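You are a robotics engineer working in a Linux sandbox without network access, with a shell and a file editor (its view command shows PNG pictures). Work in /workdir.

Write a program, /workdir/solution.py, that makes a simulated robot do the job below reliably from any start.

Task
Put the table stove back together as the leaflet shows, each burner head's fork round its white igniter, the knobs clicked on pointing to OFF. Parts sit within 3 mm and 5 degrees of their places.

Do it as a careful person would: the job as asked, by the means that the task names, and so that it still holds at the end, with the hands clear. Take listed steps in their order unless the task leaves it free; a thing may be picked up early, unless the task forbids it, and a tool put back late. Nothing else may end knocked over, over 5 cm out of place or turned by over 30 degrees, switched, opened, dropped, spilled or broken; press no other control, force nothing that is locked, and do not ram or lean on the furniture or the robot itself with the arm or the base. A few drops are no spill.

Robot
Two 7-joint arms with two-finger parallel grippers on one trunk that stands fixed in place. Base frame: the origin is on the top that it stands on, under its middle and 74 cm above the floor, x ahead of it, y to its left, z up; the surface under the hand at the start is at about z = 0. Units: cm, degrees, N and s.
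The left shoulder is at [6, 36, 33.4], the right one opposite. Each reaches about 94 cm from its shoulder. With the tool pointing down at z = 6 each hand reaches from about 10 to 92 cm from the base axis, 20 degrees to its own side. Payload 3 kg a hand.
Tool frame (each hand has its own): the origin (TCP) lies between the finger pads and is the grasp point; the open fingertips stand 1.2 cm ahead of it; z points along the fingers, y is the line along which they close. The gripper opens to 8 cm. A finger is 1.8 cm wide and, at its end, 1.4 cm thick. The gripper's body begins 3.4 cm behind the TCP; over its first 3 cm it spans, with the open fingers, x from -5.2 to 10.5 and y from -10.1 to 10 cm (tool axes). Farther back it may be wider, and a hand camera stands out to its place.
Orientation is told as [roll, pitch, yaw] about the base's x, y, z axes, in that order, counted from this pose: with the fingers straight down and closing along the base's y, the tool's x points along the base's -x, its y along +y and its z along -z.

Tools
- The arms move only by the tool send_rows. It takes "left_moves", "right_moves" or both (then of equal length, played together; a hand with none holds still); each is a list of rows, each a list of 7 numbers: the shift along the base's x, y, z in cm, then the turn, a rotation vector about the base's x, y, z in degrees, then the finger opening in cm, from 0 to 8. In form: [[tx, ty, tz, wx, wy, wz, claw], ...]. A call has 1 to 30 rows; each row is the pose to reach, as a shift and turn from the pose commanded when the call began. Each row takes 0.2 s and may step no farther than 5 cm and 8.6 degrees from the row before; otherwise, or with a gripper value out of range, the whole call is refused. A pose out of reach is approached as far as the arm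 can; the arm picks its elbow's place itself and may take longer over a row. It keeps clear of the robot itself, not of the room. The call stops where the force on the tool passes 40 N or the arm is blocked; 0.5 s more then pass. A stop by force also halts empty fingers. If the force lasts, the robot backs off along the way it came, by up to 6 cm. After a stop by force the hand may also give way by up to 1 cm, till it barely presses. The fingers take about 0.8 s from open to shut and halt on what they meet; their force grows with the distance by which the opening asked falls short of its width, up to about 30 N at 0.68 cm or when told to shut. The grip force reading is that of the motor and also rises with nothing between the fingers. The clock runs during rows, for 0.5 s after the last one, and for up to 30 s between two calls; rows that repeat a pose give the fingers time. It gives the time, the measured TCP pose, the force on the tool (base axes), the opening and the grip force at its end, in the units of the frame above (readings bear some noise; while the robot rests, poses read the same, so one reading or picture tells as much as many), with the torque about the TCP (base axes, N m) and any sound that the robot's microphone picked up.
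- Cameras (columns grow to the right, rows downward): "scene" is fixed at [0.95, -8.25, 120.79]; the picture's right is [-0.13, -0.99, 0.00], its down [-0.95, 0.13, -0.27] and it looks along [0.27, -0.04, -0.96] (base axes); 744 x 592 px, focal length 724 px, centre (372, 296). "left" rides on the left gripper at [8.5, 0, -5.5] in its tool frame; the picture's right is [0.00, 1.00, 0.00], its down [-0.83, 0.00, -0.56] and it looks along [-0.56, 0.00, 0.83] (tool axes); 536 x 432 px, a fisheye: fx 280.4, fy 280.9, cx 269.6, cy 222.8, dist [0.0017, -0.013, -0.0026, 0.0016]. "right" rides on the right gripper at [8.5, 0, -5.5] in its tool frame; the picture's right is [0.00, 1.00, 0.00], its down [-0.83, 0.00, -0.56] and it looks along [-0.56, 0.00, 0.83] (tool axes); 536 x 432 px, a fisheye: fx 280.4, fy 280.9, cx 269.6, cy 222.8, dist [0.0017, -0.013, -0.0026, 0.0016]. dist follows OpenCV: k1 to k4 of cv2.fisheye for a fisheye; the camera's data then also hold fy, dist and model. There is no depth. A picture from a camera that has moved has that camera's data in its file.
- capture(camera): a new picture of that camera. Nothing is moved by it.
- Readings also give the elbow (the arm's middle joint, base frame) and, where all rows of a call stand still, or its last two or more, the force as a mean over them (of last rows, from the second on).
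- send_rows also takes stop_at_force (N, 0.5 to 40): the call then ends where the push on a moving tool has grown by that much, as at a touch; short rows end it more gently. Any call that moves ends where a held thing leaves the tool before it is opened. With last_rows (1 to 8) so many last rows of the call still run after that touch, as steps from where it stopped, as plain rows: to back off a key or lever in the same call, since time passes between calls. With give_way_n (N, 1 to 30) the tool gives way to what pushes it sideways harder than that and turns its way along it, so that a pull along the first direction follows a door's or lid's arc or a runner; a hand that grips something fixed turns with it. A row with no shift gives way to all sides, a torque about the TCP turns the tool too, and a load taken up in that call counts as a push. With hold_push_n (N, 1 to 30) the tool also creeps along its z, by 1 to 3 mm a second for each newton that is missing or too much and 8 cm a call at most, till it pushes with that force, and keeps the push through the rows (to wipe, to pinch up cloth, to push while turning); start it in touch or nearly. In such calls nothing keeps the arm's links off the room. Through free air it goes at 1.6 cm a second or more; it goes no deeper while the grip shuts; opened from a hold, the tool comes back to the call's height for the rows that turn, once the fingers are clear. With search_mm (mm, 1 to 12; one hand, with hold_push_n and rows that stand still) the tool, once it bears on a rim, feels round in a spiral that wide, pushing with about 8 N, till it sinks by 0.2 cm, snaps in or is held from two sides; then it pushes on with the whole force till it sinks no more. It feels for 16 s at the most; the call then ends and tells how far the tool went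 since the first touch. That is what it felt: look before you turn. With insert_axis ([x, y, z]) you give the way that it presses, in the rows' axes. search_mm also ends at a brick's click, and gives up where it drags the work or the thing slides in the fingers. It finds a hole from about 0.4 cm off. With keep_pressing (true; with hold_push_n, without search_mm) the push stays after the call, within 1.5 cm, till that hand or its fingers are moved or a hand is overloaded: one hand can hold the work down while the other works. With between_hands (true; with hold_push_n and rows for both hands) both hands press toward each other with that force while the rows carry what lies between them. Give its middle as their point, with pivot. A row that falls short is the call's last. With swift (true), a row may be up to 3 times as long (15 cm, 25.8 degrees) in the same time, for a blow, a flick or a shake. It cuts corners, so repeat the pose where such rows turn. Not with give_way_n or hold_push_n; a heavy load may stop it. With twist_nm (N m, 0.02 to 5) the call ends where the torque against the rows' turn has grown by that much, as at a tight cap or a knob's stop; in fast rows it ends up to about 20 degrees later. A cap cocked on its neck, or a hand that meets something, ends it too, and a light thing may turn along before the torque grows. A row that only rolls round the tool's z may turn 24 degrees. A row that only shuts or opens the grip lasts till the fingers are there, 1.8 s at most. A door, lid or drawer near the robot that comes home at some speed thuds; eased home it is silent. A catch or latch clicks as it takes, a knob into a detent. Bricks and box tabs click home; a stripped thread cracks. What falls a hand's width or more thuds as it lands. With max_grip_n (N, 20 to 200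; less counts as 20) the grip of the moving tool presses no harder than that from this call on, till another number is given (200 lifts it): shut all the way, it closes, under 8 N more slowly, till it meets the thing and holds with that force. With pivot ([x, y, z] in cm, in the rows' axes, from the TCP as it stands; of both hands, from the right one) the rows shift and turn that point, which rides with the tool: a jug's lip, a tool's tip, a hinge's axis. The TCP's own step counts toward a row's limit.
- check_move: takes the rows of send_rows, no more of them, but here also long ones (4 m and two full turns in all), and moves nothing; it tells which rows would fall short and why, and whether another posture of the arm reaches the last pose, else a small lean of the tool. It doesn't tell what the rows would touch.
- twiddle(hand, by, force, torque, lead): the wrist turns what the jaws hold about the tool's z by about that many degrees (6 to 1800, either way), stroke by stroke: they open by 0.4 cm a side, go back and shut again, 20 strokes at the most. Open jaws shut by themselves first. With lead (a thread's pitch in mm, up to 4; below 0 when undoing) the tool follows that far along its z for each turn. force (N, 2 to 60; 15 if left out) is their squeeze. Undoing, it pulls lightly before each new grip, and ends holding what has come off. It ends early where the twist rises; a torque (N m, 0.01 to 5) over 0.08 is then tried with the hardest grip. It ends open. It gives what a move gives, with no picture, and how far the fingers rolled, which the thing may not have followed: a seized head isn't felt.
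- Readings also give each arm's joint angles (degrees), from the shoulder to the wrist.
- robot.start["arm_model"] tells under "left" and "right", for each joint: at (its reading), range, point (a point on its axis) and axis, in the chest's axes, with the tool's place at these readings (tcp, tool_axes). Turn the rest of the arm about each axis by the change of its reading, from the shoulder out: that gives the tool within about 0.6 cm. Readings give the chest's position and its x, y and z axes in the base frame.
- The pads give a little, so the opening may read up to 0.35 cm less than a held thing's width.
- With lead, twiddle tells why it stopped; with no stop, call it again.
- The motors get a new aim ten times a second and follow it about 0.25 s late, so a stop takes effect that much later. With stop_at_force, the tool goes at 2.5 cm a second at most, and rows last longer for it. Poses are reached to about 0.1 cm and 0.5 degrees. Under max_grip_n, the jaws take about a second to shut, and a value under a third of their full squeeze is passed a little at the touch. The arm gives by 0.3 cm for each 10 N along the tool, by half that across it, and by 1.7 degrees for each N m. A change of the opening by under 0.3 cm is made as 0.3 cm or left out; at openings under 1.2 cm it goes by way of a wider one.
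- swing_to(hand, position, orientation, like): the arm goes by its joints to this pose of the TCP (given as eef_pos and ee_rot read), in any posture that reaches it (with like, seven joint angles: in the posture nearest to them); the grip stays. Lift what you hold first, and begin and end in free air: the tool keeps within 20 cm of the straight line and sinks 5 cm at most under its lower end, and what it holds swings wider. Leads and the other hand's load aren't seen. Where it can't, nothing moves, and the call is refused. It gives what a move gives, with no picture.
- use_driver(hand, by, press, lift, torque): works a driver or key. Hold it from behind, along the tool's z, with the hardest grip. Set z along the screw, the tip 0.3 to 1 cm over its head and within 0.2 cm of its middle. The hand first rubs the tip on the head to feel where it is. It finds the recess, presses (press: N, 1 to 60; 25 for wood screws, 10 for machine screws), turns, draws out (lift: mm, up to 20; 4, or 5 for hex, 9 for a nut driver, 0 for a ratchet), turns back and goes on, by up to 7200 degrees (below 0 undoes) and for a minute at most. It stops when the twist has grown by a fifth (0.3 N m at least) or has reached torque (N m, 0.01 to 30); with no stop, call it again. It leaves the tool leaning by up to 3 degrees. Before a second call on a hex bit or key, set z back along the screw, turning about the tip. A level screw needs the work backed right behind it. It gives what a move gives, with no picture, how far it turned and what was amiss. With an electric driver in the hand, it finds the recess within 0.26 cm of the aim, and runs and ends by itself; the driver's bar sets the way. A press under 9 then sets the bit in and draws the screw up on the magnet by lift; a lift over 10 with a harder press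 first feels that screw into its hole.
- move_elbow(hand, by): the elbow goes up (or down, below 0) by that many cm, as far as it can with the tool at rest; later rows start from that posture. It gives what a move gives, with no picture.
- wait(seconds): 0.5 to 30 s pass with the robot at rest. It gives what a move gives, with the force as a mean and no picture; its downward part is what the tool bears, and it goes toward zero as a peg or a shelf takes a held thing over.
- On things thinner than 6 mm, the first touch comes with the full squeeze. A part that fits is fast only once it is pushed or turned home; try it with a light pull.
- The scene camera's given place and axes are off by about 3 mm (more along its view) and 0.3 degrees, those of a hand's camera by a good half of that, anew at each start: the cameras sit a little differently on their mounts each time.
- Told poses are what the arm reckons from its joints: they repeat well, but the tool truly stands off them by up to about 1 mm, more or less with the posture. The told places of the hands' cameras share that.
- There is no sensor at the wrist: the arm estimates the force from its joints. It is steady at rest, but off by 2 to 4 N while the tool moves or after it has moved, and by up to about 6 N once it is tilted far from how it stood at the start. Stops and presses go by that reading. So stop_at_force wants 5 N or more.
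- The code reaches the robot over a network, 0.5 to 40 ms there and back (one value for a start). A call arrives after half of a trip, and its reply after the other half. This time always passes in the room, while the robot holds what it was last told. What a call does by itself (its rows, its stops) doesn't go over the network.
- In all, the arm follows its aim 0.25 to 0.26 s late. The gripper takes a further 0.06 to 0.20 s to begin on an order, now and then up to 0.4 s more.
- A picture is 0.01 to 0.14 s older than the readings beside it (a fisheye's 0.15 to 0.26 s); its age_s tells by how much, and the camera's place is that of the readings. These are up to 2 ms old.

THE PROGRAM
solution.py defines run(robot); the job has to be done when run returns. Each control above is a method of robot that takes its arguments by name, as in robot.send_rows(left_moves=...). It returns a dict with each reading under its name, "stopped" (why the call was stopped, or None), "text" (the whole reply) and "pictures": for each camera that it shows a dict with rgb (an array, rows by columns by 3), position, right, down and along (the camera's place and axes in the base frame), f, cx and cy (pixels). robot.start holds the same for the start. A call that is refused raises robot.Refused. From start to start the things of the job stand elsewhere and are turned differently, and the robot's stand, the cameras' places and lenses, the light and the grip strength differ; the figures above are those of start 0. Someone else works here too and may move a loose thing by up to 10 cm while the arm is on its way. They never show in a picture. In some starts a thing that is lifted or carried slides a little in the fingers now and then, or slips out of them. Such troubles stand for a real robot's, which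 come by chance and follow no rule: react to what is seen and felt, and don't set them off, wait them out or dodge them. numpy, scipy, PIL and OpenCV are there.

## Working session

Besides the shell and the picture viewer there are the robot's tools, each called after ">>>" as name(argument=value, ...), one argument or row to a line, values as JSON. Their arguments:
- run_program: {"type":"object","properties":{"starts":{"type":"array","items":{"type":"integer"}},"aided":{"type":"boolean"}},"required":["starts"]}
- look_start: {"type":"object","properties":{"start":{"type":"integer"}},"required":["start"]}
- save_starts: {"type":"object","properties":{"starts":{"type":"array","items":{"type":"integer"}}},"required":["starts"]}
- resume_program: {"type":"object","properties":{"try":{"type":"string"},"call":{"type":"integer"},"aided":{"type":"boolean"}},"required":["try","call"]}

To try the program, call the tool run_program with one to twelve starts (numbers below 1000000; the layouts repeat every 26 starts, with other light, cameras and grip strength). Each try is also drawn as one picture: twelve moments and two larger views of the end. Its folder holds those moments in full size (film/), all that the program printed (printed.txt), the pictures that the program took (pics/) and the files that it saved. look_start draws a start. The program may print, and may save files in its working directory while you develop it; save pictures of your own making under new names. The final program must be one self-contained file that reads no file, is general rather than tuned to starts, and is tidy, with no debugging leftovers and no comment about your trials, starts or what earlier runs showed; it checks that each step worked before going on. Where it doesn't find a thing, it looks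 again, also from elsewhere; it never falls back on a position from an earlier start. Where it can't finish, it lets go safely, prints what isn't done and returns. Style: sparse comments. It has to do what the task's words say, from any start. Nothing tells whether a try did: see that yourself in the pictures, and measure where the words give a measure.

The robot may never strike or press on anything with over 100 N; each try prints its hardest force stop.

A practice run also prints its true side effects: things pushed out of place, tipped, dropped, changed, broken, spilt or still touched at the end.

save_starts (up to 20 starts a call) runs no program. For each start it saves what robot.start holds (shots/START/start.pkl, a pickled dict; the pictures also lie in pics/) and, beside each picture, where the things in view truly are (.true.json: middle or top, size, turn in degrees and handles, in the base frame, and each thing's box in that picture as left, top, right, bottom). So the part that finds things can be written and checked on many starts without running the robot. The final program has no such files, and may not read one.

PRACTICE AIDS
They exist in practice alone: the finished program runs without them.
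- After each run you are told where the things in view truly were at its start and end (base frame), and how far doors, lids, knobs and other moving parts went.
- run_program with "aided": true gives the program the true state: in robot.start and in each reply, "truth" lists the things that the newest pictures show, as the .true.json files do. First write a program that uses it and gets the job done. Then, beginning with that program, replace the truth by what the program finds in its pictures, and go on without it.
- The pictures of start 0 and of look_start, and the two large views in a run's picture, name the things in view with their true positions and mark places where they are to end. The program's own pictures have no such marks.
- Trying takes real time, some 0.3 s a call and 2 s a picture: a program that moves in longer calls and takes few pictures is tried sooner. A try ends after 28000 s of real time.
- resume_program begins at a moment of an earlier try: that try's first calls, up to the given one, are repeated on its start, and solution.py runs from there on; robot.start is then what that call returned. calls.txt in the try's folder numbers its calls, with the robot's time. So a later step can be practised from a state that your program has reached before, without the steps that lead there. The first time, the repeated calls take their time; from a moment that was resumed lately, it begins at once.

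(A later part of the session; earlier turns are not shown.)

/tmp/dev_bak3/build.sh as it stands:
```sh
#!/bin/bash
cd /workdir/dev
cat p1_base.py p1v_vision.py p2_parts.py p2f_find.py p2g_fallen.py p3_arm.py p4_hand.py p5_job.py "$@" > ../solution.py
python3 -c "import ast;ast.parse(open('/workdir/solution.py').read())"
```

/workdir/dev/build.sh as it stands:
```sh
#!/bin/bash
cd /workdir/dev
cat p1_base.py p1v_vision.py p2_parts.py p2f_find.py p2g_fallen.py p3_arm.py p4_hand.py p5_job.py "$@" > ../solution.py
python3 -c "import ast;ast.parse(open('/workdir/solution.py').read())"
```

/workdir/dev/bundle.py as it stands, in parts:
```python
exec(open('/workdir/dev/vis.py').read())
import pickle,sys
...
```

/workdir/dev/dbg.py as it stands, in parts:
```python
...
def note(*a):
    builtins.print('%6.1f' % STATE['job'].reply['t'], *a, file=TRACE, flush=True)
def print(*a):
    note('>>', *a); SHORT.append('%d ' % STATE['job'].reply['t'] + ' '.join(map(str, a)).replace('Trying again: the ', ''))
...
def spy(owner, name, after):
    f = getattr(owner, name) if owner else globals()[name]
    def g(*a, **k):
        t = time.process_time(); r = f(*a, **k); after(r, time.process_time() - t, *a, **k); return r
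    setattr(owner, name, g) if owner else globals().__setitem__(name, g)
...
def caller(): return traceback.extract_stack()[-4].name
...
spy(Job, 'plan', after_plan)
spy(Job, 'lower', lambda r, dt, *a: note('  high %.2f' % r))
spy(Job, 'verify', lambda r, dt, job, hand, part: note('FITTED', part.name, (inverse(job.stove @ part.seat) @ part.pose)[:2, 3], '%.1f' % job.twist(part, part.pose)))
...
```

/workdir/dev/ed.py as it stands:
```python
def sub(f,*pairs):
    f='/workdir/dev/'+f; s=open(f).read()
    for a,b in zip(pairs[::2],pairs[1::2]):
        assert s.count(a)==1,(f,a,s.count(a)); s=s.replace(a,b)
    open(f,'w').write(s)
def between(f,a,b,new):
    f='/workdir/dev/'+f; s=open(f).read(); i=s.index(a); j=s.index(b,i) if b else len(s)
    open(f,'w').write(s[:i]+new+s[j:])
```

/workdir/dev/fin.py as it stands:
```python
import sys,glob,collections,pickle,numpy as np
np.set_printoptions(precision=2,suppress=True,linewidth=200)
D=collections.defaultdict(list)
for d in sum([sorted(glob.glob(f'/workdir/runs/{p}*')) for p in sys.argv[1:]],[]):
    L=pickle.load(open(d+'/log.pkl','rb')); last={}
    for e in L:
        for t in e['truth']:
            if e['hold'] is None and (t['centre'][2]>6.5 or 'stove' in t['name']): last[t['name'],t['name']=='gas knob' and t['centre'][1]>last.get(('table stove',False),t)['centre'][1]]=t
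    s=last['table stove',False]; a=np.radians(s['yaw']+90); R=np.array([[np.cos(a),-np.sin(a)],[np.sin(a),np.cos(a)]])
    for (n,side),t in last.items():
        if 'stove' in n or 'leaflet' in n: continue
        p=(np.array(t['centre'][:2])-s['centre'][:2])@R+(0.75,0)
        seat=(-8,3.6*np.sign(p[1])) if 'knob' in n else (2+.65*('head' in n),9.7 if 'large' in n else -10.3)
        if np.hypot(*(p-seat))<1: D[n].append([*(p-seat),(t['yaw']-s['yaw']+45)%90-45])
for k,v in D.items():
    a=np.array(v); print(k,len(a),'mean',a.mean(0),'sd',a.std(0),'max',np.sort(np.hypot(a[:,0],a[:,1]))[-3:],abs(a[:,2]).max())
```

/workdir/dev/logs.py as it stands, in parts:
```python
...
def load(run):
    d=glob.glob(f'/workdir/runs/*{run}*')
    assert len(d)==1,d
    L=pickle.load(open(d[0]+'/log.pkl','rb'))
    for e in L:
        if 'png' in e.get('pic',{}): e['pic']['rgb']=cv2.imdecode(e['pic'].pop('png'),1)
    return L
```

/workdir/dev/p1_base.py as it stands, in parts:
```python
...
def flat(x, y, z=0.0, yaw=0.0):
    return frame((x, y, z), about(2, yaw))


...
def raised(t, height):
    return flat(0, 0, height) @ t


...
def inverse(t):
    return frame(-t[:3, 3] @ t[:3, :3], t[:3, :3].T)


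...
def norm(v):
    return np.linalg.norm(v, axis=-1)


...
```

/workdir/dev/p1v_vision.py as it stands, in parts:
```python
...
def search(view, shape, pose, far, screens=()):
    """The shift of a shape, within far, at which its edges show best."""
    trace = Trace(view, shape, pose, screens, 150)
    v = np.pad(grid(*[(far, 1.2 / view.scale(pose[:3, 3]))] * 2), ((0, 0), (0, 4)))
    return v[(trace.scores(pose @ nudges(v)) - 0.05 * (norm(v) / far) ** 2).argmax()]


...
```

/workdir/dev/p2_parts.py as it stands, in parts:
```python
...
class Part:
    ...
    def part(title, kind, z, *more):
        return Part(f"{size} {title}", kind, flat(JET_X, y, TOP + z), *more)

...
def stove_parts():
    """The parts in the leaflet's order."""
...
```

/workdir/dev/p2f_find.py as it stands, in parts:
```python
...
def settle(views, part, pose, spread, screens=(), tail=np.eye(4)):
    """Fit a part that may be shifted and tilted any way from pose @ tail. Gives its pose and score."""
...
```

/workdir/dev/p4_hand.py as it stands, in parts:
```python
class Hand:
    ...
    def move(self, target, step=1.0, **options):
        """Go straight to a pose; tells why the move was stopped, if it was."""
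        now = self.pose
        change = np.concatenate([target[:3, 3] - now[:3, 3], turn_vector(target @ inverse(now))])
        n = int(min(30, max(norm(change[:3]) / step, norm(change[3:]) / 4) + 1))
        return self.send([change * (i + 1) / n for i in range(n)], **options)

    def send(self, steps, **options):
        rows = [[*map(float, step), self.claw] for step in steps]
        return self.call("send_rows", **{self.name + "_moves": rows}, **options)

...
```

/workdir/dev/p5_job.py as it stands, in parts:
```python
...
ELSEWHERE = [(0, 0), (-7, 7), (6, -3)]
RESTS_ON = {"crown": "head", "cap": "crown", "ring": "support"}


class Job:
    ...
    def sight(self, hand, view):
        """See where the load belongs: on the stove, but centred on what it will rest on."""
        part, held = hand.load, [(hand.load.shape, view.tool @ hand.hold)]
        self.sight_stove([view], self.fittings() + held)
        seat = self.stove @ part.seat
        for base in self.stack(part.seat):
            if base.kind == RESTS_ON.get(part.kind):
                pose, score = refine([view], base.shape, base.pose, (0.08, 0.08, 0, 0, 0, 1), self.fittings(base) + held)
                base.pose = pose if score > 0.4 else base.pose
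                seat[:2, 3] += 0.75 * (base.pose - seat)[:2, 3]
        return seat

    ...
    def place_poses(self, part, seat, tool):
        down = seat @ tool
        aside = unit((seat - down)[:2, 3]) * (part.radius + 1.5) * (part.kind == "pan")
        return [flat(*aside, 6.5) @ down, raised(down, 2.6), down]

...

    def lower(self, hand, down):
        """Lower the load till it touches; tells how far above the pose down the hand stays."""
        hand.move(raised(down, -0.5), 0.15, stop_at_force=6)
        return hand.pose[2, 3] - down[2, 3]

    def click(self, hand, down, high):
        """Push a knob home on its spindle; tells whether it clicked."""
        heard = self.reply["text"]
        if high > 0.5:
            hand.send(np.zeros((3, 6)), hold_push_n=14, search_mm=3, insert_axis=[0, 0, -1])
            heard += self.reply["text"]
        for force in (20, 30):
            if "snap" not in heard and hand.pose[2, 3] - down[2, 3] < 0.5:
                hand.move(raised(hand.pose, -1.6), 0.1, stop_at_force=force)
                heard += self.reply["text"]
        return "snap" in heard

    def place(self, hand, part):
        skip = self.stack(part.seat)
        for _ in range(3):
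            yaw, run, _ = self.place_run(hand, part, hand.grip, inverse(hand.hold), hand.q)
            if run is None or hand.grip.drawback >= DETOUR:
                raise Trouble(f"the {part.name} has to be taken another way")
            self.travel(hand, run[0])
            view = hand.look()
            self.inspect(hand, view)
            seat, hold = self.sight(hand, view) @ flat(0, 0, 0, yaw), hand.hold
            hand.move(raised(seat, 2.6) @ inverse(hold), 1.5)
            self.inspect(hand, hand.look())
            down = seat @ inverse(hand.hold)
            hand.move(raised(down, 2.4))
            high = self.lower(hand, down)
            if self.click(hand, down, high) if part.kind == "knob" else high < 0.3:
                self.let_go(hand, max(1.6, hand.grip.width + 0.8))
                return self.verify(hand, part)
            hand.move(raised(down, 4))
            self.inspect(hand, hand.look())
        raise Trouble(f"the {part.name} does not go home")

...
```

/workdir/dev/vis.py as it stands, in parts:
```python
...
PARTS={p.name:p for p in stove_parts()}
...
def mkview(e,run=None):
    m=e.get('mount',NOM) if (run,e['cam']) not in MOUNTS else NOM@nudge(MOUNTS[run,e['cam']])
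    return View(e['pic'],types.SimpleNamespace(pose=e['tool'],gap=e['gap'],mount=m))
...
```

```bash
cd /workdir/dev && python3 fin.py 023; awk '$1>160 && $1<262' ../runs/023_start140/trace.txt | cut -c1-170; echo; awk '$1>365 && $1<470' ../runs/023_start152/trace.txt | cut -c1-170; echo; awk '$1>58 && $1<125' ../runs/023_start132/trace.txt | cut -c1-170 | grep -v "parts cpu"
```

```text
large drip pan 12 mean [ 0.    0.03 -0.25] sd [0.06 0.06 0.83] max [0.11 0.11 0.16] 3.0
small drip pan 12 mean [ 0.01 -0.01  0.17] sd [0.07 0.06 0.55] max [0.12 0.15 0.15] 1.0
large burner head 12 mean [-0.    0.01 -0.17] sd [0.07 0.04 0.37] max [0.1  0.14 0.15] 1.0
small burner head 12 mean [ 0.02 -0.02 -0.08] sd [0.07 0.06 0.49] max [0.12 0.14 0.17] 1.0
large flame crown 12 mean [-0.    0.01 13.17] sd [ 0.08  0.06 26.57] max [0.15 0.15 0.18] 43.0
small flame crown 12 mean [ 0.03 -0.03  8.92] sd [ 0.09  0.07 23.94] max [0.18 0.18 0.22] 38.0
large burner cap 12 mean [0.02 0.   9.83] sd [ 0.06  0.06 24.08] max [0.11 0.15 0.15] 44.0
small burner cap 12 mean [ 0.03 -0.03 -8.58] sd [ 0.12  0.06 21.44] max [0.15 0.18 0.32] 44.0
large pan support 12 mean [ 0.03  0.01 -0.08] sd [0.08 0.07 0.28] max [0.12 0.19 0.2 ] 1.0
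small pan support 12 mean [0.06 0.02 0.08] sd [0.07 0.02 0.28] max [0.15 0.15 0.15] 1.0
coffee pot ring 12 mean [0.08 0.03 8.08] sd [ 0.08  0.03 21.38] max [0.13 0.15 0.25] 44.0
gas knob 24 mean [ 0.01  0.   -0.17] sd [0.04 0.05 0.37] max [0.1  0.11 0.11] 1.0
 164.3      send_rows right [ 47.62 -24.43   8.18] F [0.2, 1.1, 1.8] gap 0.13 | the force on the tool changed by as much as was asked; the commanded p | []
 164.3   high 0.08
 168.3   #23 sight_stove 0.82 moved [ 0.   -0.03] 0.00
 168.3   #23 verify small drip pan 0.71 err [-0.07 -0.16 -0.26] yaw 3.6 tilt 1.2/0 true [45.0, -28.9, 6.7] gap 1.63 n 1 col 1.00
 168.3 FITTED small drip pan [-0.14 -0.04] 2.8
 168.3 PLAN large burner head [36.58 31.15  0.  ] right 195 [0.   0.   0.12] 0 cpu 0.5
 175.9   #24 match large burner head 0.71 err [ 0.01  0.04 -0.  ] yaw 0.1 tilt 0.0/0 true [36.1, 30.8, 0.9]
 178.2   #25 locate 0.56 moved [-0.01 -0.03] 0.00
 186.6   #26 inspect large burner head 0.60 err [-0.02  0.04  0.05] yaw -0.0 tilt 0.2/0 true [36.1, 30.9, 14.4] gap 5.21 n 1 col 1.00
 193.0   #27 inspect large burner head 0.58 err [0.02 0.   0.  ] yaw -0.6 tilt 0.4/0 true [44.7, -9.0, 13.7] gap 5.21 n 1 col 1.00
 193.0   #27 sight_stove 0.84 moved [0.02 0.01] 0.03
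 195.6   #28 inspect large burner head 0.60 err [ 0.05 -0.01 -0.02] yaw -0.2 tilt 0.3/1 true [44.7, -9.0, 9.8] gap 5.21 n 1 col 1.00
 198.9      send_rows right [44.09 -8.95  9.  ] F [0.6, 0.7, 0.2] gap 5.21 | the force on the tool changed by as much as was asked; the commanded p | []
 198.9   high 1.43
 201.0   #29 inspect large burner head 0.57 err [ 0.04 -0.03  0.05] yaw -0.1 tilt 0.1/1 true [44.7, -9.0, 11.2] gap 5.21 n 1 col 1.00
 203.4   #30 inspect large burner head 0.59 err [-0.05 -0.01  0.02] yaw -0.2 tilt 0.1/1 true [44.8, -9.0, 13.7] gap 5.21 n 1 col 1.00
 203.4   #30 sight_stove 0.83 moved [ 0.01 -0.  ] 0.02
 206.0   #31 inspect large burner head 0.60 err [-0.02 -0.   -0.02] yaw -0.2 tilt 0.1/1 true [44.7, -9.0, 9.8] gap 5.21 n 1 col 1.00
 209.3      send_rows right [44.13 -8.99  9.01] F [0.6, 1.2, 0.5] gap 5.21 | the force on the tool changed by as much as was asked; the commanded p | []
 209.3   high 1.44
 211.4   #32 inspect large burner head 0.58 err [ 0.03 -0.02  0.03] yaw -0.3 tilt 0.2/1 true [44.7, -9.0, 11.2] gap 5.21 n 1 col 1.00
 213.8   #33 inspect large burner head 0.58 err [-0.01 -0.02  0.02] yaw -0.2 tilt 0.1/1 true [44.8, -9.0, 13.7] gap 5.21 n 1 col 1.00
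 213.8   #33 sight_stove 0.83 moved [-0.   -0.02] -0.01
 216.4   #34 inspect large burner head 0.56 err [-0.03 -0.12 -0.01] yaw -0.2 tilt 1.3/1 true [44.7, -8.9, 9.4] gap 5.19 n 1 col 1.00
 219.6      send_rows right [44.13 -8.99  9.42] F [-1.7, -0.7, 1.6] gap 5.19 | the force on the tool changed by as much as was asked; the commanded p | []
 219.6   high 1.48
 221.7   #35 inspect large burner head 0.59 err [ 0.   -0.02  0.05] yaw -0.1 tilt 1.5/1 true [44.7, -9.0, 10.7] gap 5.19 n 1 col 1.00
 221.7 >> Trying again: the large burner head does not go home.
 230.9      send_rows right [23.88 13.97  2.08] F [0.9, 1.3, 1.9] gap 5.19 | the force on the tool changed by as much as was asked; the commanded p | []
 234.9 PLAN large burner head [23.95 14.01  0.  ] right 195 [0.   0.   0.12] 0 cpu 0.6
 238.7   #36 match large burner head 0.64 err [0.06 0.01 0.  ] yaw -0.4 tilt 0.0/0 true [24.2, 14.5, 0.9]
 241.0   #37 locate 0.57 moved [-0.01 -0.05] 0.50
 249.5   #38 inspect large burner head 0.66 err [ 0.01 -0.06  0.02] yaw -0.6 tilt 0.6/0 true [24.3, 14.5, 14.4] gap 5.21 n 1 col 1.00
 253.3   #39 inspect large burner head 0.58 err [ 0.04 -0.08 -0.01] yaw -0.3 tilt 0.2/1 true [44.7, -8.8, 13.7] gap 5.21 n 1 col 1.00
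 253.3   #39 sight_stove 0.84 moved [-0.01  0.  ] -0.03
 256.7   #40 inspect large burner head 0.61 err [-0.01 -0.08  0.01] yaw 0.1 tilt 0.3/0 true [44.8, -9.1, 9.9] gap 5.21 n 1 col 1.00

 365.7   #53 sight_stove 0.87 moved [ 0.01 -0.  ] -0.01
 365.7   #53 verify small flame crown 0.49 err [-0.07  0.05  0.03] yaw 0.0 tilt 0.7/0 true [41.5, -10.2, 8.2] gap 5.02 n 1 col 1.00
 365.7 FITTED small flame crown [ 0.   -0.06] 0.0
 365.7 PLAN large burner cap [46.25 54.27  0.  ] left 0 [0.   0.   0.12] 0 cpu 1.5
 374.8   #54 match large burner cap 0.90 err [ 0.02 -0.03  0.  ] yaw 0.0 tilt 0.0/0 true [46.3, 54.3, 0.7]
 377.3   #55 locate 0.83 moved [-0.01  0.01] -0.00
 386.1   #56 inspect large burner cap 0.88 err [ 0.04 -0.04  0.01] yaw 0.0 tilt 0.3/0 true [46.3, 54.3, 14.3] gap 5.65 n 1 col 1.00
 392.0   #57 inspect large burner cap 0.73 err [-0.01  0.05 -0.06] yaw 0.0 tilt 0.2/0 true [42.1, 9.9, 15.4] gap 5.65 n 1 col 1.00
 392.0   #57 sight_stove 0.88 moved [ 0.05 -0.11] 0.05
 392.0   #57 sight 0.49 moved [-0.02  0.01] -0.00
 394.5   #58 inspect large burner cap 0.57 err [-0.05 -0.03  0.02] yaw 0.0 tilt 0.2/0 true [42.1, 9.8, 11.5] gap 5.65 n 1 col 1.00
 399.1      send_rows left [42.07  9.83 10.06] F [-0.4, -1.2, 1.0] gap 5.65 | the force on the tool changed by as much as was asked; the commanded p | []
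 399.1   high 0.61
 401.5   #59 inspect large burner cap 0.59 err [-0.04 -0.03 -0.01] yaw 0.0 tilt 0.5/1 true [42.1, 9.9, 12.9] gap 5.65 n 1 col 1.00
 404.5   #60 inspect large burner cap 0.69 err [-0.01 -0.01  0.05] yaw 0.0 tilt 0.3/0 true [42.1, 9.8, 15.3] gap 5.65 n 1 col 1.00
 404.5   #60 sight_stove 0.88 moved [0.   0.02] 0.02
 404.5   #60 sight 0.51 moved [ 0.03 -0.  ] 0.00
 407.1   #61 inspect large burner cap 0.57 err [-0.03  0.05  0.03] yaw 0.0 tilt 0.3/0 true [42.1, 9.9, 11.5] gap 5.65 n 1 col 1.00
 412.1      send_rows left [42.12  9.85 10.04] F [0.8, -1.7, 2.5] gap 5.65 | the force on the tool changed by as much as was asked; the commanded p | []
 412.1   high 0.59
 414.4   #62 inspect large burner cap 0.59 err [-0.06  0.   -0.01] yaw 0.0 tilt 0.5/0 true [42.0, 9.8, 12.9] gap 5.65 n 1 col 1.00
 417.3   #63 inspect large burner cap 0.74 err [-0.03  0.01  0.03] yaw 0.0 tilt 0.2/0 true [42.1, 9.8, 15.3] gap 5.65 n 1 col 1.00
 417.3   #63 sight_stove 0.88 moved [-0.   -0.02] 0.02
 417.3   #63 sight 0.54 moved [-0.01  0.01] -0.00
 419.9   #64 inspect large burner cap 0.55 err [ 0.01 -0.05 -0.02] yaw 0.0 tilt 0.3/0 true [42.1, 9.9, 11.6] gap 5.65 n 1 col 1.00
 424.6      send_rows left [42.11  9.83 10.04] F [-0.4, -1.0, 0.7] gap 5.65 | the force on the tool changed by as much as was asked; the commanded p | []
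 424.6   high 0.60
 426.9   #65 inspect large burner cap 0.58 err [-0.19  0.09  0.14] yaw 0.0 tilt 4.9/1 true [42.0, 9.9, 12.9] gap 5.65 n 1 col 1.00
 426.9 >> Trying again: the large burner cap does not go home.
 443.0      send_rows left [34.1  42.28  1.37] F [-0.5, -1.2, 1.5] gap 5.65 | the force on the tool changed by as much as was asked; the commanded p | []
 446.2 PLAN large burner cap [33.98 42.04  0.  ] left 15 [0.   0.   0.12] 0 cpu 1.8
 451.5   #66 match large burner cap 0.84 err [-0.04 -0.07  0.  ] yaw 0.0 tilt 0.0/0 true [34.1, 42.3, 0.7]
 465.2   #67 locate 0.84 moved [-0.01 -0.  ] -0.00

  60.5 align right [41.    2.04] -0.12 score 0.87 [ 8.4   0.   -5.49]
  60.5 wall -58.0 leaflet [56.24  5.55]
  60.5 PLAN large drip pan [21.61 34.33  0.  ] right 225 [0.   6.42 0.36] 0 cpu 4.2
  91.8   #12 match large drip pan 0.86 err [0.06 0.03 0.  ] yaw 0.1 tilt 0.0/0 true [21.6, 34.4, 0.7]
  94.1   #13 locate 0.80 moved [ 0.02 -0.04] 0.12
 102.2   #14 inspect large drip pan 0.81 err [-0.02  0.01 -0.03] yaw -1.6 tilt 17.6/18 true [22.1, 34.4, 13.6] gap 0.36 n 1 col 1.00
 106.3   #15 inspect large drip pan 0.75 err [ 0.07 -0.01 -0.06] yaw 0.7 tilt 2.8/3 true [37.1, 17.2, 13.6] gap 0.34 n 1 col 1.00
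 106.3   #15 sight_stove 0.80 moved [ 0.   -0.05] 0.02
 109.7   #16 inspect large drip pan 0.76 err [0.   0.02 0.02] yaw -0.6 tilt 0.2/0 true [43.0, 11.7, 9.3] gap 0.34 n 1 col 1.00
 115.2      send_rows right [47.75  7.39  7.91] F [-1.3, -1.5, 2.3] gap 0.29 | the force on the tool changed by as much as was asked; the commanded p | []
 115.2   high 0.19
 119.5   #17 sight_stove 0.84 moved [-0.02 -0.01] 0.07
 119.5   #17 verify large drip pan 0.76 err [0.07 0.05 0.02] yaw -0.5 tilt 0.3/0 true [43.0, 11.7, 6.7] gap 1.59 n 1 col 1.00
 119.5 FITTED large drip pan [0.07 0.08] -3.4
 119.5 PLAN small drip pan [ 31.84 -33.38   0.  ] left 135 [ 0.   -5.12  0.36] 0 cpu 3.6
```

```bash
cd /workdir/dev && grep -n "FITTED\|stove \[" ../runs/023_start152/trace.txt | cut -c1-120; grep -B11 "FITTED small burner cap" ../runs/023_start152/trace.txt | cut -c1-170; grep align ../runs/023_start152/trace.txt; python3 - <<'E'
import re,glob,collections,numpy as np
np.set_printoptions(precision=3,suppress=True,linewidth=200)
D=collections.defaultdict(list)
for f in sorted(glob.glob('/workdir/runs/02[23]*/trace.txt')+glob.glob('/workdir/runs/016*/trace.txt')):
    F={}
    for l in open(f):
        m=re.search(r'FITTED (.*?) \[(.*?)\] (\S+)',l)
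        if m: F[m[1]]=np.array(m[2].split(),float)
        m=re.search(r'sight_stove \S+ moved \[(.*?)\]',l)
        if m: D['stove'].append(np.array(m[1].split(),float))
    for s in ('large','small'):
        for a,b in (('burner head','flame crown'),('flame crown','burner cap')):
            if f'{s} {b}' in F: D[b].append([*F[f'{s} {a}'],*F[f'{s} {b}']])
    if 'coffee pot ring' in F: D['ring'].append([*F['small pan support'],*F['coffee pot ring']])
print(np.std(D.pop('stove'),0))
for k,v in D.items():
    a=np.array(v); b,c=a[:,:2].ravel(),a[:,2:].ravel(); print(k,len(a),'sd base',b.std().round(3),'own',c.std().round(3),'diff',(c-b).std().round(3),'slope',np.polyfit(b,c,1))
E
```

```text
1:  25.5 stove [39.75  0.43] -1.8 score 0.94 cpu 1.7
17: 123.0 FITTED large drip pan [0.04 0.08] -0.7
29: 166.5 FITTED small drip pan [-0.02  0.02] -0.1
41: 213.7 FITTED large burner head [0.   0.03] -0.5
53: 249.4 FITTED small burner head [0.02 0.02] -0.2
67: 301.5 FITTED large flame crown [-0.11  0.04] 0.0
94: 365.7 FITTED small flame crown [ 0.   -0.06] 0.0
134: 493.2 FITTED large burner cap [-0.05  0.01] 0.0
147: 532.9 FITTED small burner cap [ 0.13 -0.05] 0.0
159: 570.8 FITTED large pan support [0.07 0.01] 0.1
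171: 609.8 FITTED small pan support [0.03 0.02] 0.3
184: 645.0 FITTED coffee pot ring [-0.01  0.03] 0.0
203: 723.0 FITTED gas knob [-0.02  0.02] 1.3
222: 812.4 FITTED gas knob [-0.12  0.02] -2.3
 505.0   #72 match small burner cap 0.73 err [ 0.   -0.08  0.  ] yaw 0.0 tilt 0.0/0 true [29.2, -40.5, 0.7]
 507.3   #73 locate 0.74 moved [-0.03 -0.07] 0.00
 515.5   #74 inspect small burner cap 0.92 err [-0.04 -0.09  0.03] yaw 0.0 tilt 0.3/0 true [29.2, -40.5, 14.2] gap 4.29 n 1 col 0.98
 520.5   #75 inspect small burner cap 0.89 err [-0.07 -0.03  0.  ] yaw 0.0 tilt 0.4/0 true [41.6, -10.1, 15.4] gap 4.29 n 1 col 1.00
 520.5   #75 sight_stove 0.86 moved [-0.03 -0.01] 0.05
 520.5   #75 sight 0.58 moved [0.03 0.  ] -0.00
 523.2   #76 inspect small burner cap 0.82 err [-0.16  0.01 -0.03] yaw 0.0 tilt 0.5/0 true [41.6, -10.2, 11.5] gap 4.29 n 1 col 1.00
 528.8      send_rows left [ 41.74 -10.3    9.64] F [1.3, -2.3, 2.2] gap 4.29 | the force on the tool changed by as much as was asked; the commanded p | []
 528.8   high -0.00
 532.9   #77 sight_stove 0.87 moved [-0.02  0.02] 0.02
 532.9   #77 verify small burner cap 0.70 err [-0.11  0.01 -0.07] yaw 0.0 tilt 0.7/0 true [41.7, -10.2, 8.9] gap 5.18 n 1 col 1.00
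 532.9 FITTED small burner cap [ 0.13 -0.05] 0.0
  42.4 align left [39.77  0.2 ] -1.71 score 0.84 [ 8.51 -0.01 -5.58]
  61.7 align right [39.73  0.24] -1.94 score 0.83 [ 8.44 -0.15 -5.39]
[0.049 0.043]
flame crown 71 sd base 0.044 own 0.061 diff 0.062 slope [ 0.49 -0.01]
burner cap 70 sd base 0.062 own 0.059 diff 0.049 slope [0.642 0.   ]
ring 35 sd base 0.045 own 0.067 diff 0.058 slope [ 0.786 -0.006]
```

```bash
cd /workdir/dev && cat > /tmp/h1.py <<'E'
exec(open('/workdir/dev/vis.py').read())
import glob,collections
D=collections.defaultdict(list)
for d in sorted(glob.glob('/workdir/runs/02[23]*')):
    L=pickle.load(open(d+'/log.pkl','rb'))
    for i,e in enumerate(L[:-3]):
        if 'pick' in e['tag'] and e['hold'] is not None and 'verify' in L[i+3]['tag'] and L[i+2]['hold'] is not None:
            k=[p.name for p in stove_parts()].index(e['part']) if 0 else list(PARTS).index(e['part'])
            if e['part']=='gas knob': continue
            h0,h1,h2=e['hold'],L[i+1]['hold'],L[i+2]['hold']
            after=L[i+3]['parts'][k][0]; tool=L[i+3]['tool']
            h3=inverse(raised(tool,-7))@after
            P=PARTS[e['part']]
            D[P.kind].append([(h@P.middle)[:2,3] for h in (h0,h1,h2,h3)])
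np.set_printoptions(precision=3)
for k,v in D.items():
    a=np.array(v); print(k,len(a))
    for i,j in ((0,1),(1,2),(2,3),(1,3),(0,2),(0,3)):
        d=a[:,j]-a[:,i]; print('   ',i,j,'med',np.median(d,0),'mad',1.48*np.median(abs(d-np.median(d,0)),0),'top',np.sort(norm(d))[-4:])
E
python3 /tmp/h1.py
```

```text
pan 48
    0 1 med [0.061 0.004] mad [0.254 0.047] top [0.442 0.452 0.456 0.481]
    1 2 med [0.001 0.   ] mad [0.021 0.017] top [0.097 0.122 0.138 0.179]
    2 3 med [0.008 0.004] mad [0.067 0.046] top [0.127 0.128 0.131 0.163]
    1 3 med [ 0.013 -0.007] mad [0.068 0.06 ] top [0.127 0.137 0.152 0.162]
    0 2 med [0.081 0.005] mad [0.251 0.068] top [0.433 0.437 0.476 0.479]
    0 3 med [ 0.109 -0.001] mad [0.214 0.091] top [0.44  0.463 0.496 0.507]
head 40
    0 1 med [-0.035  0.027] mad [0.027 0.038] top [0.107 0.109 0.124 0.126]
    1 2 med [0.002 0.   ] mad [0.017 0.008] top [0.103 0.11  0.134 0.214]
    2 3 med [0.008 0.   ] mad [0.052 0.049] top [0.113 0.131 0.143 0.168]
    1 3 med [0.03  0.002] mad [0.061 0.059] top [0.162 0.165 0.182 0.207]
    0 2 med [-0.027  0.022] mad [0.035 0.034] top [0.097 0.109 0.117 0.128]
    0 3 med [-0.006  0.026] mad [0.065 0.063] top [0.139 0.152 0.184 0.195]
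crown 40
    0 1 med [-0.04   0.026] mad [0.054 0.055] top [0.121 0.123 0.131 0.139]
    1 2 med [ 0.011 -0.001] mad [0.031 0.007] top [0.051 0.053 0.059 0.091]
    2 3 med [-0.018 -0.007] mad [0.06  0.067] top [0.114 0.12  0.121 0.126]
    1 3 med [-0.015 -0.006] mad [0.076 0.065] top [0.125 0.126 0.126 0.153]
    0 2 med [-0.032  0.024] mad [0.048 0.05 ] top [0.111 0.113 0.114 0.129]
    0 3 med [-0.058  0.017] mad [0.086 0.059] top [0.154 0.155 0.157 0.188]
cap 42
    0 1 med [-0.01   0.024] mad [0.03  0.058] top [0.11  0.117 0.12  0.121]
    1 2 med [-0.002  0.   ] mad [0.014 0.004] top [0.031 0.032 0.04  0.058]
    2 3 med [-0.01   0.003] mad [0.043 0.04 ] top [0.114 0.115 0.116 0.116]
    1 3 med [-0.01   0.005] mad [0.053 0.038] top [0.11  0.118 0.119 0.123]
    0 2 med [-0.013  0.024] mad [0.027 0.06 ] top [0.11  0.114 0.134 0.142]
    0 3 med [-0.025  0.025] mad [0.054 0.061] top [0.147 0.174 0.188 0.19 ]
support 48
    0 1 med [0.002 0.01 ] mad [0.023 0.032] top [0.085 0.091 0.095 0.1  ]
    1 2 med [ 0.003 -0.   ] mad [0.005 0.005] top [0.011 0.012 0.012 0.013]
    2 3 med [ 0.041 -0.003] mad [0.043 0.041] top [0.117 0.118 0.123 0.135]
    1 3 med [ 0.047 -0.004] mad [0.046 0.039] top [0.118 0.121 0.127 0.138]
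    0 2 med [0.006 0.012] mad [0.022 0.031] top [0.088 0.091 0.094 0.1  ]
    0 3 med [0.049 0.008] mad [0.056 0.057] top [0.142 0.151 0.154 0.168]
ring 24
    0 1 med [0.002 0.019] mad [0.036 0.04 ] top [0.098 0.101 0.102 0.123]
    1 2 med [-0.011  0.002] mad [0.01  0.004] top [0.029 0.035 0.052 0.066]
    2 3 med [ 0.011 -0.001] mad [0.049 0.064] top [0.118 0.128 0.137 0.138]
    1 3 med [-0.018 -0.003] mad [0.058 0.066] top [0.125 0.128 0.133 0.143]
    0 2 med [-0.008  0.023] mad [0.027 0.032] top [0.081 0.09  0.096 0.102]
    0 3 med [0.004 0.03 ] mad [0.067 0.063] top [0.126 0.141 0.182 0.189]
```

```bash
cd /workdir/dev && cat > /tmp/h2.py <<'E'
exec(open('/workdir/dev/vis.py').read())
import glob,collections
D=collections.defaultdict(list); M=collections.defaultdict(list)
for d in sorted(glob.glob('/workdir/runs/023*')):
    L=load(d.split('/')[-1])
    for i,e in enumerate(L[:-3]):
        if 'pick' in e['tag'] and e['hold'] is not None and 'verify' in L[i+3]['tag'] and L[i+2]['hold'] is not None:
            if e['part']=='gas knob': continue
            k=list(PARTS).index(e['part']); P=PARTS[e['part']]
            after=L[i+3]['parts'][k][0]; seat=L[i+3]['stove']@P.seat
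            M[P.kind].append((after-seat)[:2,3])
            v=mkview(L[i+2]); h2=L[i+2]['hold']
            pose,s=settle([v],P,v.tool,(0.35, 0.08, 0.3, 4, 12, 4),tail=h2); h3=inverse(v.tool)@pose
            D[P.kind].append((h3@P.middle-h2@P.middle)[:3,3])
np.set_printoptions(precision=3)
for k,v in D.items():
    d=np.array(v); m=np.array(M[k]); print(k,len(d),'h3-h2 med',np.median(d,0),'sd',d.std(0),'top',np.sort(norm(d[:,:2]))[-3:],'| miss mean',m.mean(0),'sd',m.std(0),'top',np.sort(norm(m))[-3:])
E
python3 /tmp/h2.py
```

```text
pan 24 h3-h2 med [ 0.    -0.001  0.002] sd [0.01  0.01  0.013] top [0.029 0.029 0.033] | miss mean [ 0.021 -0.002] sd [0.043 0.046] top [0.089 0.104 0.138]
head 20 h3-h2 med [ 0.003  0.001 -0.001] sd [0.02  0.005 0.051] top [0.031 0.034 0.053] | miss mean [0.008 0.015] sd [0.029 0.024] top [0.058 0.064 0.075]
crown 21 h3-h2 med [ 0.013  0.    -0.006] sd [0.017 0.007 0.015] top [0.038 0.038 0.047] | miss mean [0.037 0.003] sd [0.042 0.044] top [0.087 0.118 0.125]
cap 21 h3-h2 med [ 0.019 -0.001 -0.008] sd [0.018 0.006 0.015] top [0.042 0.043 0.049] | miss mean [0.03  0.002] sd [0.057 0.049] top [0.113 0.131 0.151]
support 24 h3-h2 med [0.004 0.001 0.004] sd [0.003 0.003 0.007] top [0.008 0.01  0.011] | miss mean [0.029 0.02 ] sd [0.032 0.036] top [0.094 0.098 0.1  ]
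ring 12 h3-h2 med [ 0.025 -0.    -0.012] sd [0.012 0.003 0.006] top [0.036 0.039 0.046] | miss mean [0.058 0.003] sd [0.059 0.052] top [0.122 0.127 0.191]
```

```bash
cd /workdir/dev && python3 - <<'E'
from ed import *
between('p5_job.py','    def lower(self, hand, down):','    def place(self, hand, part):','''    def lower(self, hand, down):
        """Lower the load till it touches, and feel for its seat if it catches; tells whether it went home."""
        kind = hand.load.kind
        for height in (1.9, 0.9, -0.5):
            if hand.move(raised(down, height), 0.15, stop_at_force=6):
                break
        heard = self.reply["text"]
        if kind in FEEL and hand.pose[2, 3] - down[2, 3] > 0.4:
            hand.send(np.zeros((3, 6)), hold_push_n=FEEL[kind], search_mm=3, insert_axis=[0, 0, -1])
            heard += self.reply["text"]
        if kind != "knob":
            return hand.pose[2, 3] - down[2, 3] < 0.3
        for force in (20, 30):
            if "snap" not in heard and hand.pose[2, 3] - down[2, 3] < 0.5:
                hand.move(raised(hand.pose, -1.6), 0.1, stop_at_force=force)
                heard += self.reply["text"]
        return "snap" in heard

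''')
sub('p5_job.py','''            hand.move(raised(down, 2.4))
            high = self.lower(hand, down)
            if self.click(hand, down, high) if part.kind == "knob" else high < 0.3:
''','''            if self.lower(hand, down):
''',
'''RESTS_ON = {"crown": "head", "cap": "crown", "ring": "support"}
''','''RESTS_ON = {"crown": "head", "cap": "crown", "ring": "support"}
FEEL = {"head": 8, "crown": 8, "cap": 8, "knob": 14}
''',
"+= 0.75 * (base.pose - seat)","+= 0.6 * (base.pose - seat)",
"hand.move(raised(seat, 2.6) @ inverse(hold), 1.5)","hand.move(raised(seat, 2.8) @ inverse(hold), 1.5)",
"raised(down, 2.6), down]","raised(down, 2.8), down]")
s=open('dbg.py').read()
s=s.replace("spy(Job, 'lower', lambda r, dt, *a: note('  high %.2f' % r))","""spy(Job, 'lower', lambda r, dt, job, hand, down: note('  home', r, (hand.pose - down)[:3, 3]))
spy(Hand, 'move', lambda r, dt, hand, target, *a, **k: caller() == 'lower' and note('  miss', hand.load.kind, '%.1f' % target[2, 3], (hand.pose - target)[:3, 3], bool(r)))""")
open('dbg.py','w').write(s)
open('inj3.py','w').write('''
# ======== fault injection: aim off on the first attempt
_lower, OFF, RNG3 = Job.lower, set(), np.random.default_rng(1)
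def lower(job, hand, down):
    if hand.load.kind in ('head', 'crown', 'cap') and hand.load not in OFF:
        OFF.add(hand.load); a = RNG3.uniform(0, 6.3) + job.stove[1, 3]; down = flat(0.25 * np.cos(a), 0.25 * np.sin(a)) @ down
    return _lower(job, hand, down)
Job.lower = lower
''')
E
./build.sh dbg.py inj3.py
```

```text
(no output)
```

>>> run_program(
  starts=[156,157,160,162],
  aided=true,
)

```text
start 156: the program ran to its end; ended at 684 s after 460 calls; force stops 0; side effects: none; picture: runs/024_start156/film.png
truly, at the start (base frame, cm): table stove middle [42.4, -6.1, 4.0], turned -92.0 degrees; large drip pan middle [12.2, 17.1, 0.7], turned -132.0 degrees; large burner head middle [38.6, 41.6, 0.9], turned -65.0 degrees; large flame crown middle [45.0, -39.8, 0.6], turned -4.0 degrees; large burner cap middle [52.0, 36.7, 0.7], turned 11.0 degrees; large pan support middle [52.7, 23.4, 2.6], turned -174.0 degrees; small drip pan middle [28.1, -51.1, 0.7], turned 109.0 degrees; small burner head middle [57.1, -61.2, 0.9], turned 167.0 degrees; small flame crown middle [22.6, -20.2, 0.6], turned 88.0 degrees; small burner cap middle [49.0, -29.8, 0.7], turned 84.0 degrees; small pan support middle [63.3, -38.6, 2.6], turned -4.0 degrees; coffee pot ring middle [23.0, -29.6, 0.6], turned -96.0 degrees; gas knob middle [12.2, -12.2, 1.4], turned 127.0 degrees; gas knob middle [37.0, -36.2, 1.4], turned 57.0 degrees; leaflet middle [67.2, -7.9, 13.3], turned -91.0 degrees
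truly, at the end (base frame, cm): table stove middle [42.4, -6.1, 4.0], turned -92.0 degrees; large drip pan middle [44.1, 3.5, 6.7], turned -92.0 degrees; large burner head middle [44.7, 3.6, 7.2], turned -92.0 degrees; large flame crown middle [44.0, 3.7, 8.2], turned 114.0 degrees; large burner cap middle [44.1, 3.8, 8.9], turned -21.0 degrees; large pan support middle [44.1, 3.6, 8.6], turned 88.0 degrees; small drip pan middle [43.3, -16.4, 6.7], turned -92.0 degrees; small burner head middle [44.0, -16.4, 7.2], turned -90.0 degrees; small flame crown middle [43.4, -16.3, 8.2], turned 101.0 degrees; small burner cap middle [43.4, -16.3, 8.9], turned 112.0 degrees; small pan support middle [43.4, -16.4, 8.6], turned 88.0 degrees; coffee pot ring middle [43.4, -16.4, 11.1], turned -9.0 degrees; gas knob middle [33.5, -9.3, 7.5], turned -92.0 degrees; gas knob middle [33.8, -2.1, 7.5], turned -92.0 degrees
415 large burner cap does not sit right. | 684 The stove is together.

start 157: the program ran to its end; ended at 774 s after 491 calls; force stops 0; side effects: none; picture: runs/024_start157/film.png
truly, at the start (base frame, cm): table stove middle [41.8, 2.0, 4.0], turned -90.0 degrees; large drip pan middle [28.9, 33.3, 0.7], turned 108.0 degrees; large burner head middle [28.2, 52.2, 0.9], turned 56.0 degrees; large flame crown middle [24.3, -2.2, 0.6], turned -178.0 degrees; large burner cap middle [47.1, 53.0, 0.7], turned -171.0 degrees; large pan support middle [50.4, 34.7, 2.6], turned -104.0 degrees; small drip pan middle [29.9, -27.9, 0.7], turned -122.0 degrees; small burner head middle [36.5, -51.2, 0.9], turned 96.0 degrees; small flame crown middle [14.1, 9.2, 0.6], turned 151.0 degrees; small burner cap middle [38.9, -43.0, 0.7],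 turned -84.0 degrees; small pan support middle [54.4, -35.9, 2.6], turned 112.0 degrees; coffee pot ring middle [12.4, -7.0, 0.6], turned 160.0 degrees; gas knob middle [22.4, 14.9, 1.4], turned -124.0 degrees; gas knob middle [17.7, -16.6, 1.4], turned -20.0 degrees; leaflet middle [65.8, -0.7, 13.3], turned -88.0 degrees
truly, at the end (base frame, cm): table stove middle [41.8, 2.0, 4.0], turned -90.0 degrees; large drip pan middle [43.0, 11.7, 6.7], turned -90.0 degrees; large burner head middle [43.7, 11.6, 7.2], turned -91.0 degrees; large flame crown middle [43.0, 11.5, 8.2], turned 133.0 degrees; large burner cap middle [43.0, 11.4, 8.9], turned 27.0 degrees; large pan support middle [43.0, 11.7, 8.6], turned -90.0 degrees; small drip pan middle [42.9, -8.3, 6.7], turned -90.0 degrees; small burner head middle [43.6, -8.2, 7.2], turned -89.0 degrees; small flame crown middle [43.0, -8.2, 8.2], turned 77.0 degrees; small burner cap middle [42.9, -8.1, 8.9], turned -24.0 degrees; small pan support middle [43.0, -8.2, 8.6], turned 180.0 degrees; coffee pot ring middle [43.0, -8.3, 11.1], turned -105.0 degrees; gas knob middle [33.0, 5.6, 7.5], turned -90.0 degrees; gas knob middle [33.0, -1.6, 7.5], turned -90.0 degrees
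246 small burner head has to be taken another way. | 458 large burner cap does not sit right. | 773 The stove is together.

start 160: the program ran to its end; ended at 651 s after 435 calls; force stops 0; side effects: none; picture: runs/024_start160/film.png
truly, at the start (base frame, cm): table stove middle [43.3, -0.3, 4.0], turned -88.0 degrees; large drip pan middle [21.2, 32.9, 0.7], turned -170.0 degrees; large burner head middle [47.2, 49.8, 0.9], turned 83.0 degrees; large flame crown middle [17.7, -18.6, 0.6], turned 62.0 degrees; large burner cap middle [58.6, 44.9, 0.7], turned -115.0 degrees; large pan support middle [46.2, 31.2, 2.6], turned 175.0 degrees; small drip pan middle [34.1, -31.7, 0.7], turned 6.0 degrees; small burner head middle [33.4, -43.9, 0.9], turned -4.0 degrees; small flame crown middle [17.1, 18.8, 0.6], turned 174.0 degrees; small burner cap middle [50.8, -49.0, 0.7], turned -62.0 degrees; small pan support middle [49.6, -33.9, 2.6], turned -12.0 degrees; coffee pot ring middle [19.1, 7.2, 0.6], turned -29.0 degrees; gas knob middle [15.6, -7.4, 1.4], turned -17.0 degrees; gas knob middle [26.1, -15.5, 1.4], turned -59.0 degrees; leaflet middle [67.6, 0.0, 13.3], turned -90.0 degrees
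truly, at the end (base frame, cm): table stove middle [43.3, -0.3, 4.0], turned -88.0 degrees; large drip pan middle [44.2, 9.5, 6.7], turned -88.0 degrees; large burner head middle [44.9, 9.5, 7.2], turned -89.0 degrees; large flame crown middle [44.3, 9.5, 8.2], turned 121.0 degrees; large burner cap middle [44.3, 9.6, 8.9], turned -159.0 degrees; large pan support middle [44.4, 9.4, 8.6], turned -89.0 degrees; small drip pan middle [44.8, -10.5, 6.7], turned -89.0 degrees; small burner head middle [45.5, -10.6, 7.2], turned -88.0 degrees; small flame crown middle [44.8, -10.5, 8.2], turned 100.0 degrees; small burner cap middle [44.8, -10.5, 8.9], turned -16.0 degrees; small pan support middle [44.9, -10.6, 8.6], turned 2.0 degrees; coffee pot ring middle [44.9, -10.6, 11.1], turned -133.0 degrees; gas knob middle [34.7, -4.2, 7.5], turned -88.0 degrees; gas knob middle [34.5, 3.0, 7.5], turned -88.0 degrees
97 large drip pan hangs askew. | refused | 651 The stove is together.

start 162: the program ran to its end; ended at 632 s after 421 calls; force stops 0; side effects: none; picture: runs/024_start162/film.png
truly, at the start (base frame, cm): table stove middle [41.9, 2.7, 4.0], turned -93.0 degrees; large drip pan middle [29.0, 32.5, 0.7], turned -160.0 degrees; large burner head middle [31.6, 50.7, 0.9], turned -58.0 degrees; large flame crown middle [14.4, -8.3, 0.6], turned 76.0 degrees; large burner cap middle [49.7, 46.7, 0.7], turned -91.0 degrees; large pan support middle [46.9, 32.5, 2.6], turned -90.0 degrees; small drip pan middle [10.0, -19.5, 0.7], turned -176.0 degrees; small burner head middle [36.7, -44.5, 0.9], turned 126.0 degrees; small flame crown middle [22.5, 16.6, 0.6], turned 51.0 degrees; small burner cap middle [40.6, -27.9, 0.7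], turned 31.0 degrees; small pan support middle [60.9, -28.7, 2.6], turned -97.0 degrees; coffee pot ring middle [12.5, 2.7, 0.6], turned -27.0 degrees; gas knob middle [25.0, -1.8, 1.4], turned 73.0 degrees; gas knob middle [25.5, -20.7, 1.4], turned -79.0 degrees; leaflet middle [66.1, 1.9, 13.3], turned -90.0 degrees
truly, at the end (base frame, cm): table stove middle [41.9, 2.7, 4.0], turned -93.0 degrees; large drip pan middle [43.6, 12.3, 6.7], turned -94.0 degrees; large burner head middle [44.4, 12.3, 7.2], turned -92.0 degrees; large flame crown middle [43.6, 12.4, 8.2], turned -67.0 degrees; large burner cap middle [43.6, 12.3, 8.9], turned -79.0 degrees; large pan support middle [43.9, 12.3, 8.6], turned 177.0 degrees; small drip pan middle [42.7, -7.7, 6.7], turned -94.0 degrees; small burner head middle [43.3, -7.7, 7.2], turned -91.0 degrees; small flame crown middle [42.7, -7.8, 8.2], turned 32.0 degrees; small burner cap middle [42.7, -7.8, 8.9], turned 43.0 degrees; small pan support middle [42.7, -7.6, 8.6], turned 87.0 degrees; coffee pot ring middle [42.7, -7.6, 11.1], turned -166.0 degrees; gas knob middle [33.0, -0.5, 7.5], turned -93.0 degrees; gas knob middle [33.4, 6.7, 7.5], turned -93.0 degrees
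632 The stove is together.
```

```bash
cd /workdir/dev && python3 - <<'E'
import re,glob,collections,numpy as np
np.set_printoptions(precision=3,suppress=True,linewidth=200)
D=collections.defaultdict(list)
for f in sorted(glob.glob('/workdir/runs/024*/trace.txt')):
    n=0
    for l in open(f):
        m=re.search(r'miss (\w+) (\S+) \[(.*?)\] (\w+)',l)
        if m: D[m[1] in('head','crown','cap'),n,m[4]].append(np.array(m[3].split(),float)); n+=1
        if ' home ' in l: n=0
for k in sorted(D): a=np.array(D[k]); print(k,len(a),a.mean(0),a.std(0))
E
grep -h "miss\| home \|FITTED\|send_rows\|>>\|verify" ../runs/024_start157/trace.txt | awk '$1>170 && $1<560' | grep -v "changed by as much" | cut -c1-230
```

```text
(False, 0, 'False') 28 [ 0.006 -0.001 -0.005] [0.03  0.031 0.032]
(False, 1, 'False') 23 [-0.003  0.003  0.003] [0.029 0.031 0.052]
(False, 1, 'True') 5 [ 0.006 -0.01   0.284] [0.027 0.025 0.078]
(False, 2, 'True') 24 [0.027 0.013 0.619] [0.033 0.04  0.269]
(False, 3, 'True') 3 [ 0.02 -0.02  1.46] [0.057 0.045 0.008]
(True, 0, 'False') 26 [0.021 0.008 0.004] [0.038 0.042 0.035]
(True, 1, 'False') 19 [ 0.009 -0.005 -0.001] [0.037 0.05  0.042]
(True, 1, 'True') 7 [ 0.054 -0.014  0.68 ] [0.063 0.043 0.095]
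(True, 2, 'True') 19 [0.024 0.002 0.988] [0.039 0.038 0.161]
 202.0   miss head 10.1 [0.04 0.05 0.03] False
 203.6   miss head 9.1 [-0.02  0.    0.72] True
 207.5      send_rows left [42.95 11.63  8.17] F [0.0, 0.2, 1.8] gap 5.19 | it sank and bears again, or is held from two sides; the commanded pose | ['the left tool went since the first touch: [-0.09, 0.11, -1.6]']
 207.5   home True [-0.11  0.1   0.  ]
 211.6   #29 verify large burner head 0.60 err [ 0.05  0.01 -0.04] yaw 0.4 tilt 1.5/0 true [43.6, 11.6, 7.2] gap 6.2 n 1 col 1.00
 211.6 FITTED large burner head [-0.04 -0.08] 0.3
 246.7 >> Trying again: the small burner head has to be taken another way.
 297.3   miss head 9.5 [-0.06 -0.01 -0.01] False
 299.1   miss head 8.5 [ 0.01 -0.1   0.61] True
 302.1      send_rows left [43.07 -8.32  7.59] F [0.5, 0.5, 2.6] gap 3.82 | it sank and bears again, or is held from two sides; the commanded pose | ['the left tool went since the first touch: [0.09, -0.12, -1.49]']
 302.1   home True [ 0.1  -0.25 -0.01]
 306.2   #38 verify small burner head 0.51 err [ 0.12 -0.    0.08] yaw -0.2 tilt 1.2/0 true [43.7, -8.3, 7.2] gap 4.84 n 1 col 1.00
 306.2 FITTED small burner head [0.12 0.01] -0.3
 337.8   miss crown 11.2 [ 0.06 -0.05 -0.02] False
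 339.8   miss crown 10.2 [-0.03  0.02  0.01] False
 341.4   miss crown 8.8 [-0.02 -0.    0.99] True
 345.4      send_rows left [42.9  11.65  9.24] F [0.9, 1.4, 3.0] gap 5.46 | it sank and bears again, or is held from two sides; the commanded pose | ['the left tool went since the first touch: [0.13, -0.04, -0.51]']
 345.4   home True [ 0.13 -0.06 -0.05]
 349.5   #44 verify large flame crown 0.42 err [ 0.09 -0.02 -0.04] yaw 0.0 tilt 0.4/0 true [42.8, 11.7, 8.2] gap 6.47 n 1 col 1.00
 349.5 FITTED large flame crown [-0.16 -0.03] 0.0
 383.0   miss crown 10.9 [-0.01  0.01  0.02] False
 384.9   miss crown 9.9 [-0.02  0.01 -0.02] False
 386.7   miss crown 8.5 [0.   0.05 0.95] True
 390.5      send_rows right [43.04 -8.23  8.88] F [-0.5, 0.9, 0.4] gap 4.1 | it sank and bears again, or is held from two sides; the commanded pose | ['the right tool went since the first touch: [-0.02, -0.21, -0.53]']
 390.5   home True [ 0.02 -0.18 -0.07]
 394.6   #50 verify small flame crown 0.58 err [-0.03 -0.01  0.05] yaw 0.0 tilt 0.6/0 true [43.1, -8.3, 8.2] gap 4.99 n 1 col 1.00
 394.6 FITTED small flame crown [ 0.04 -0.01] 0.0
 424.7   miss cap 11.5 [ 0.01  0.06 -0.04] False
 426.6   miss cap 10.5 [-0.02 -0.09  0.04] False
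 428.4   miss cap 9.1 [ 0.06 -0.06  0.98] True
 435.1      send_rows left [43.26 11.98  9.61] F [-1.1, -0.8, 2.8] gap 5.69 | it sank and bears again, or is held from two sides; the commanded pose | ['the left tool went since the first touch: [0.4, 0.35, -0.03]']
 435.1   home True [ 0.44  0.34 -0.03]
 439.2   #56 verify large burner cap 0.80 err [-0.01 -0.03 -0.03] yaw 0.0 tilt 0.9/0 true [43.2, 11.9, 8.9] gap 6.59 n 1 col 1.00
 458.1   #57 verify large burner cap 0.75 err [-0.01  0.01 -0.05] yaw 0.0 tilt 0.7/0 true [43.2, 11.9, 8.9] gap 8.0 n 3 col 1.00
 458.1 >> Trying again: the large burner cap does not sit right.
 487.5   miss cap 11.4 [0.02 0.   0.03] False
 489.4   miss cap 10.4 [0.02 0.   0.01] False
 491.2   miss cap 9.0 [-0.    0.01  0.97] True
 500.6      send_rows right [42.99 11.42  9.48] F [0.8, 2.0, 2.1] gap 5.69 | it sank and bears again, or is held from two sides; the commanded pose | ['the right tool went since the first touch: [0.03, -0.33, -0.35]']
 500.6   home True [ 0.15 -0.25 -0.04]
 504.7   #65 verify large burner cap 0.77 err [ 0.04  0.06 -0.04] yaw 0.0 tilt 1.3/0 true [43.0, 11.4, 8.9] gap 6.59 n 1 col 1.00
 504.7 FITTED large burner cap [ 0.06 -0.25] 0.0
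 539.2   miss cap 11.5 [-0.04  0.04 -0.01] False
 541.1   miss cap 10.5 [ 0.01  0.   -0.07] False
 542.4   miss cap 9.1 [0.01 0.   1.1 ] True
 549.1      send_rows right [42.94 -8.08  9.57] F [1.7, -2.9, 1.0] gap 4.25 | it sank and bears again, or is held from two sides; the commanded pose | ['the right tool went since the first touch: [-0.19, 0.37, -0.43]']
 549.1   home True [-0.05  0.41 -0.02]
 553.2   #71 verify small burner cap 0.76 err [ 0.01 -0.04 -0.11] yaw 0.0 tilt 1.9/0 true [42.9, -8.1, 8.9] gap 5.26 n 1 col 1.00
 553.2 FITTED small burner cap [-0.06  0.16] 0.0
```

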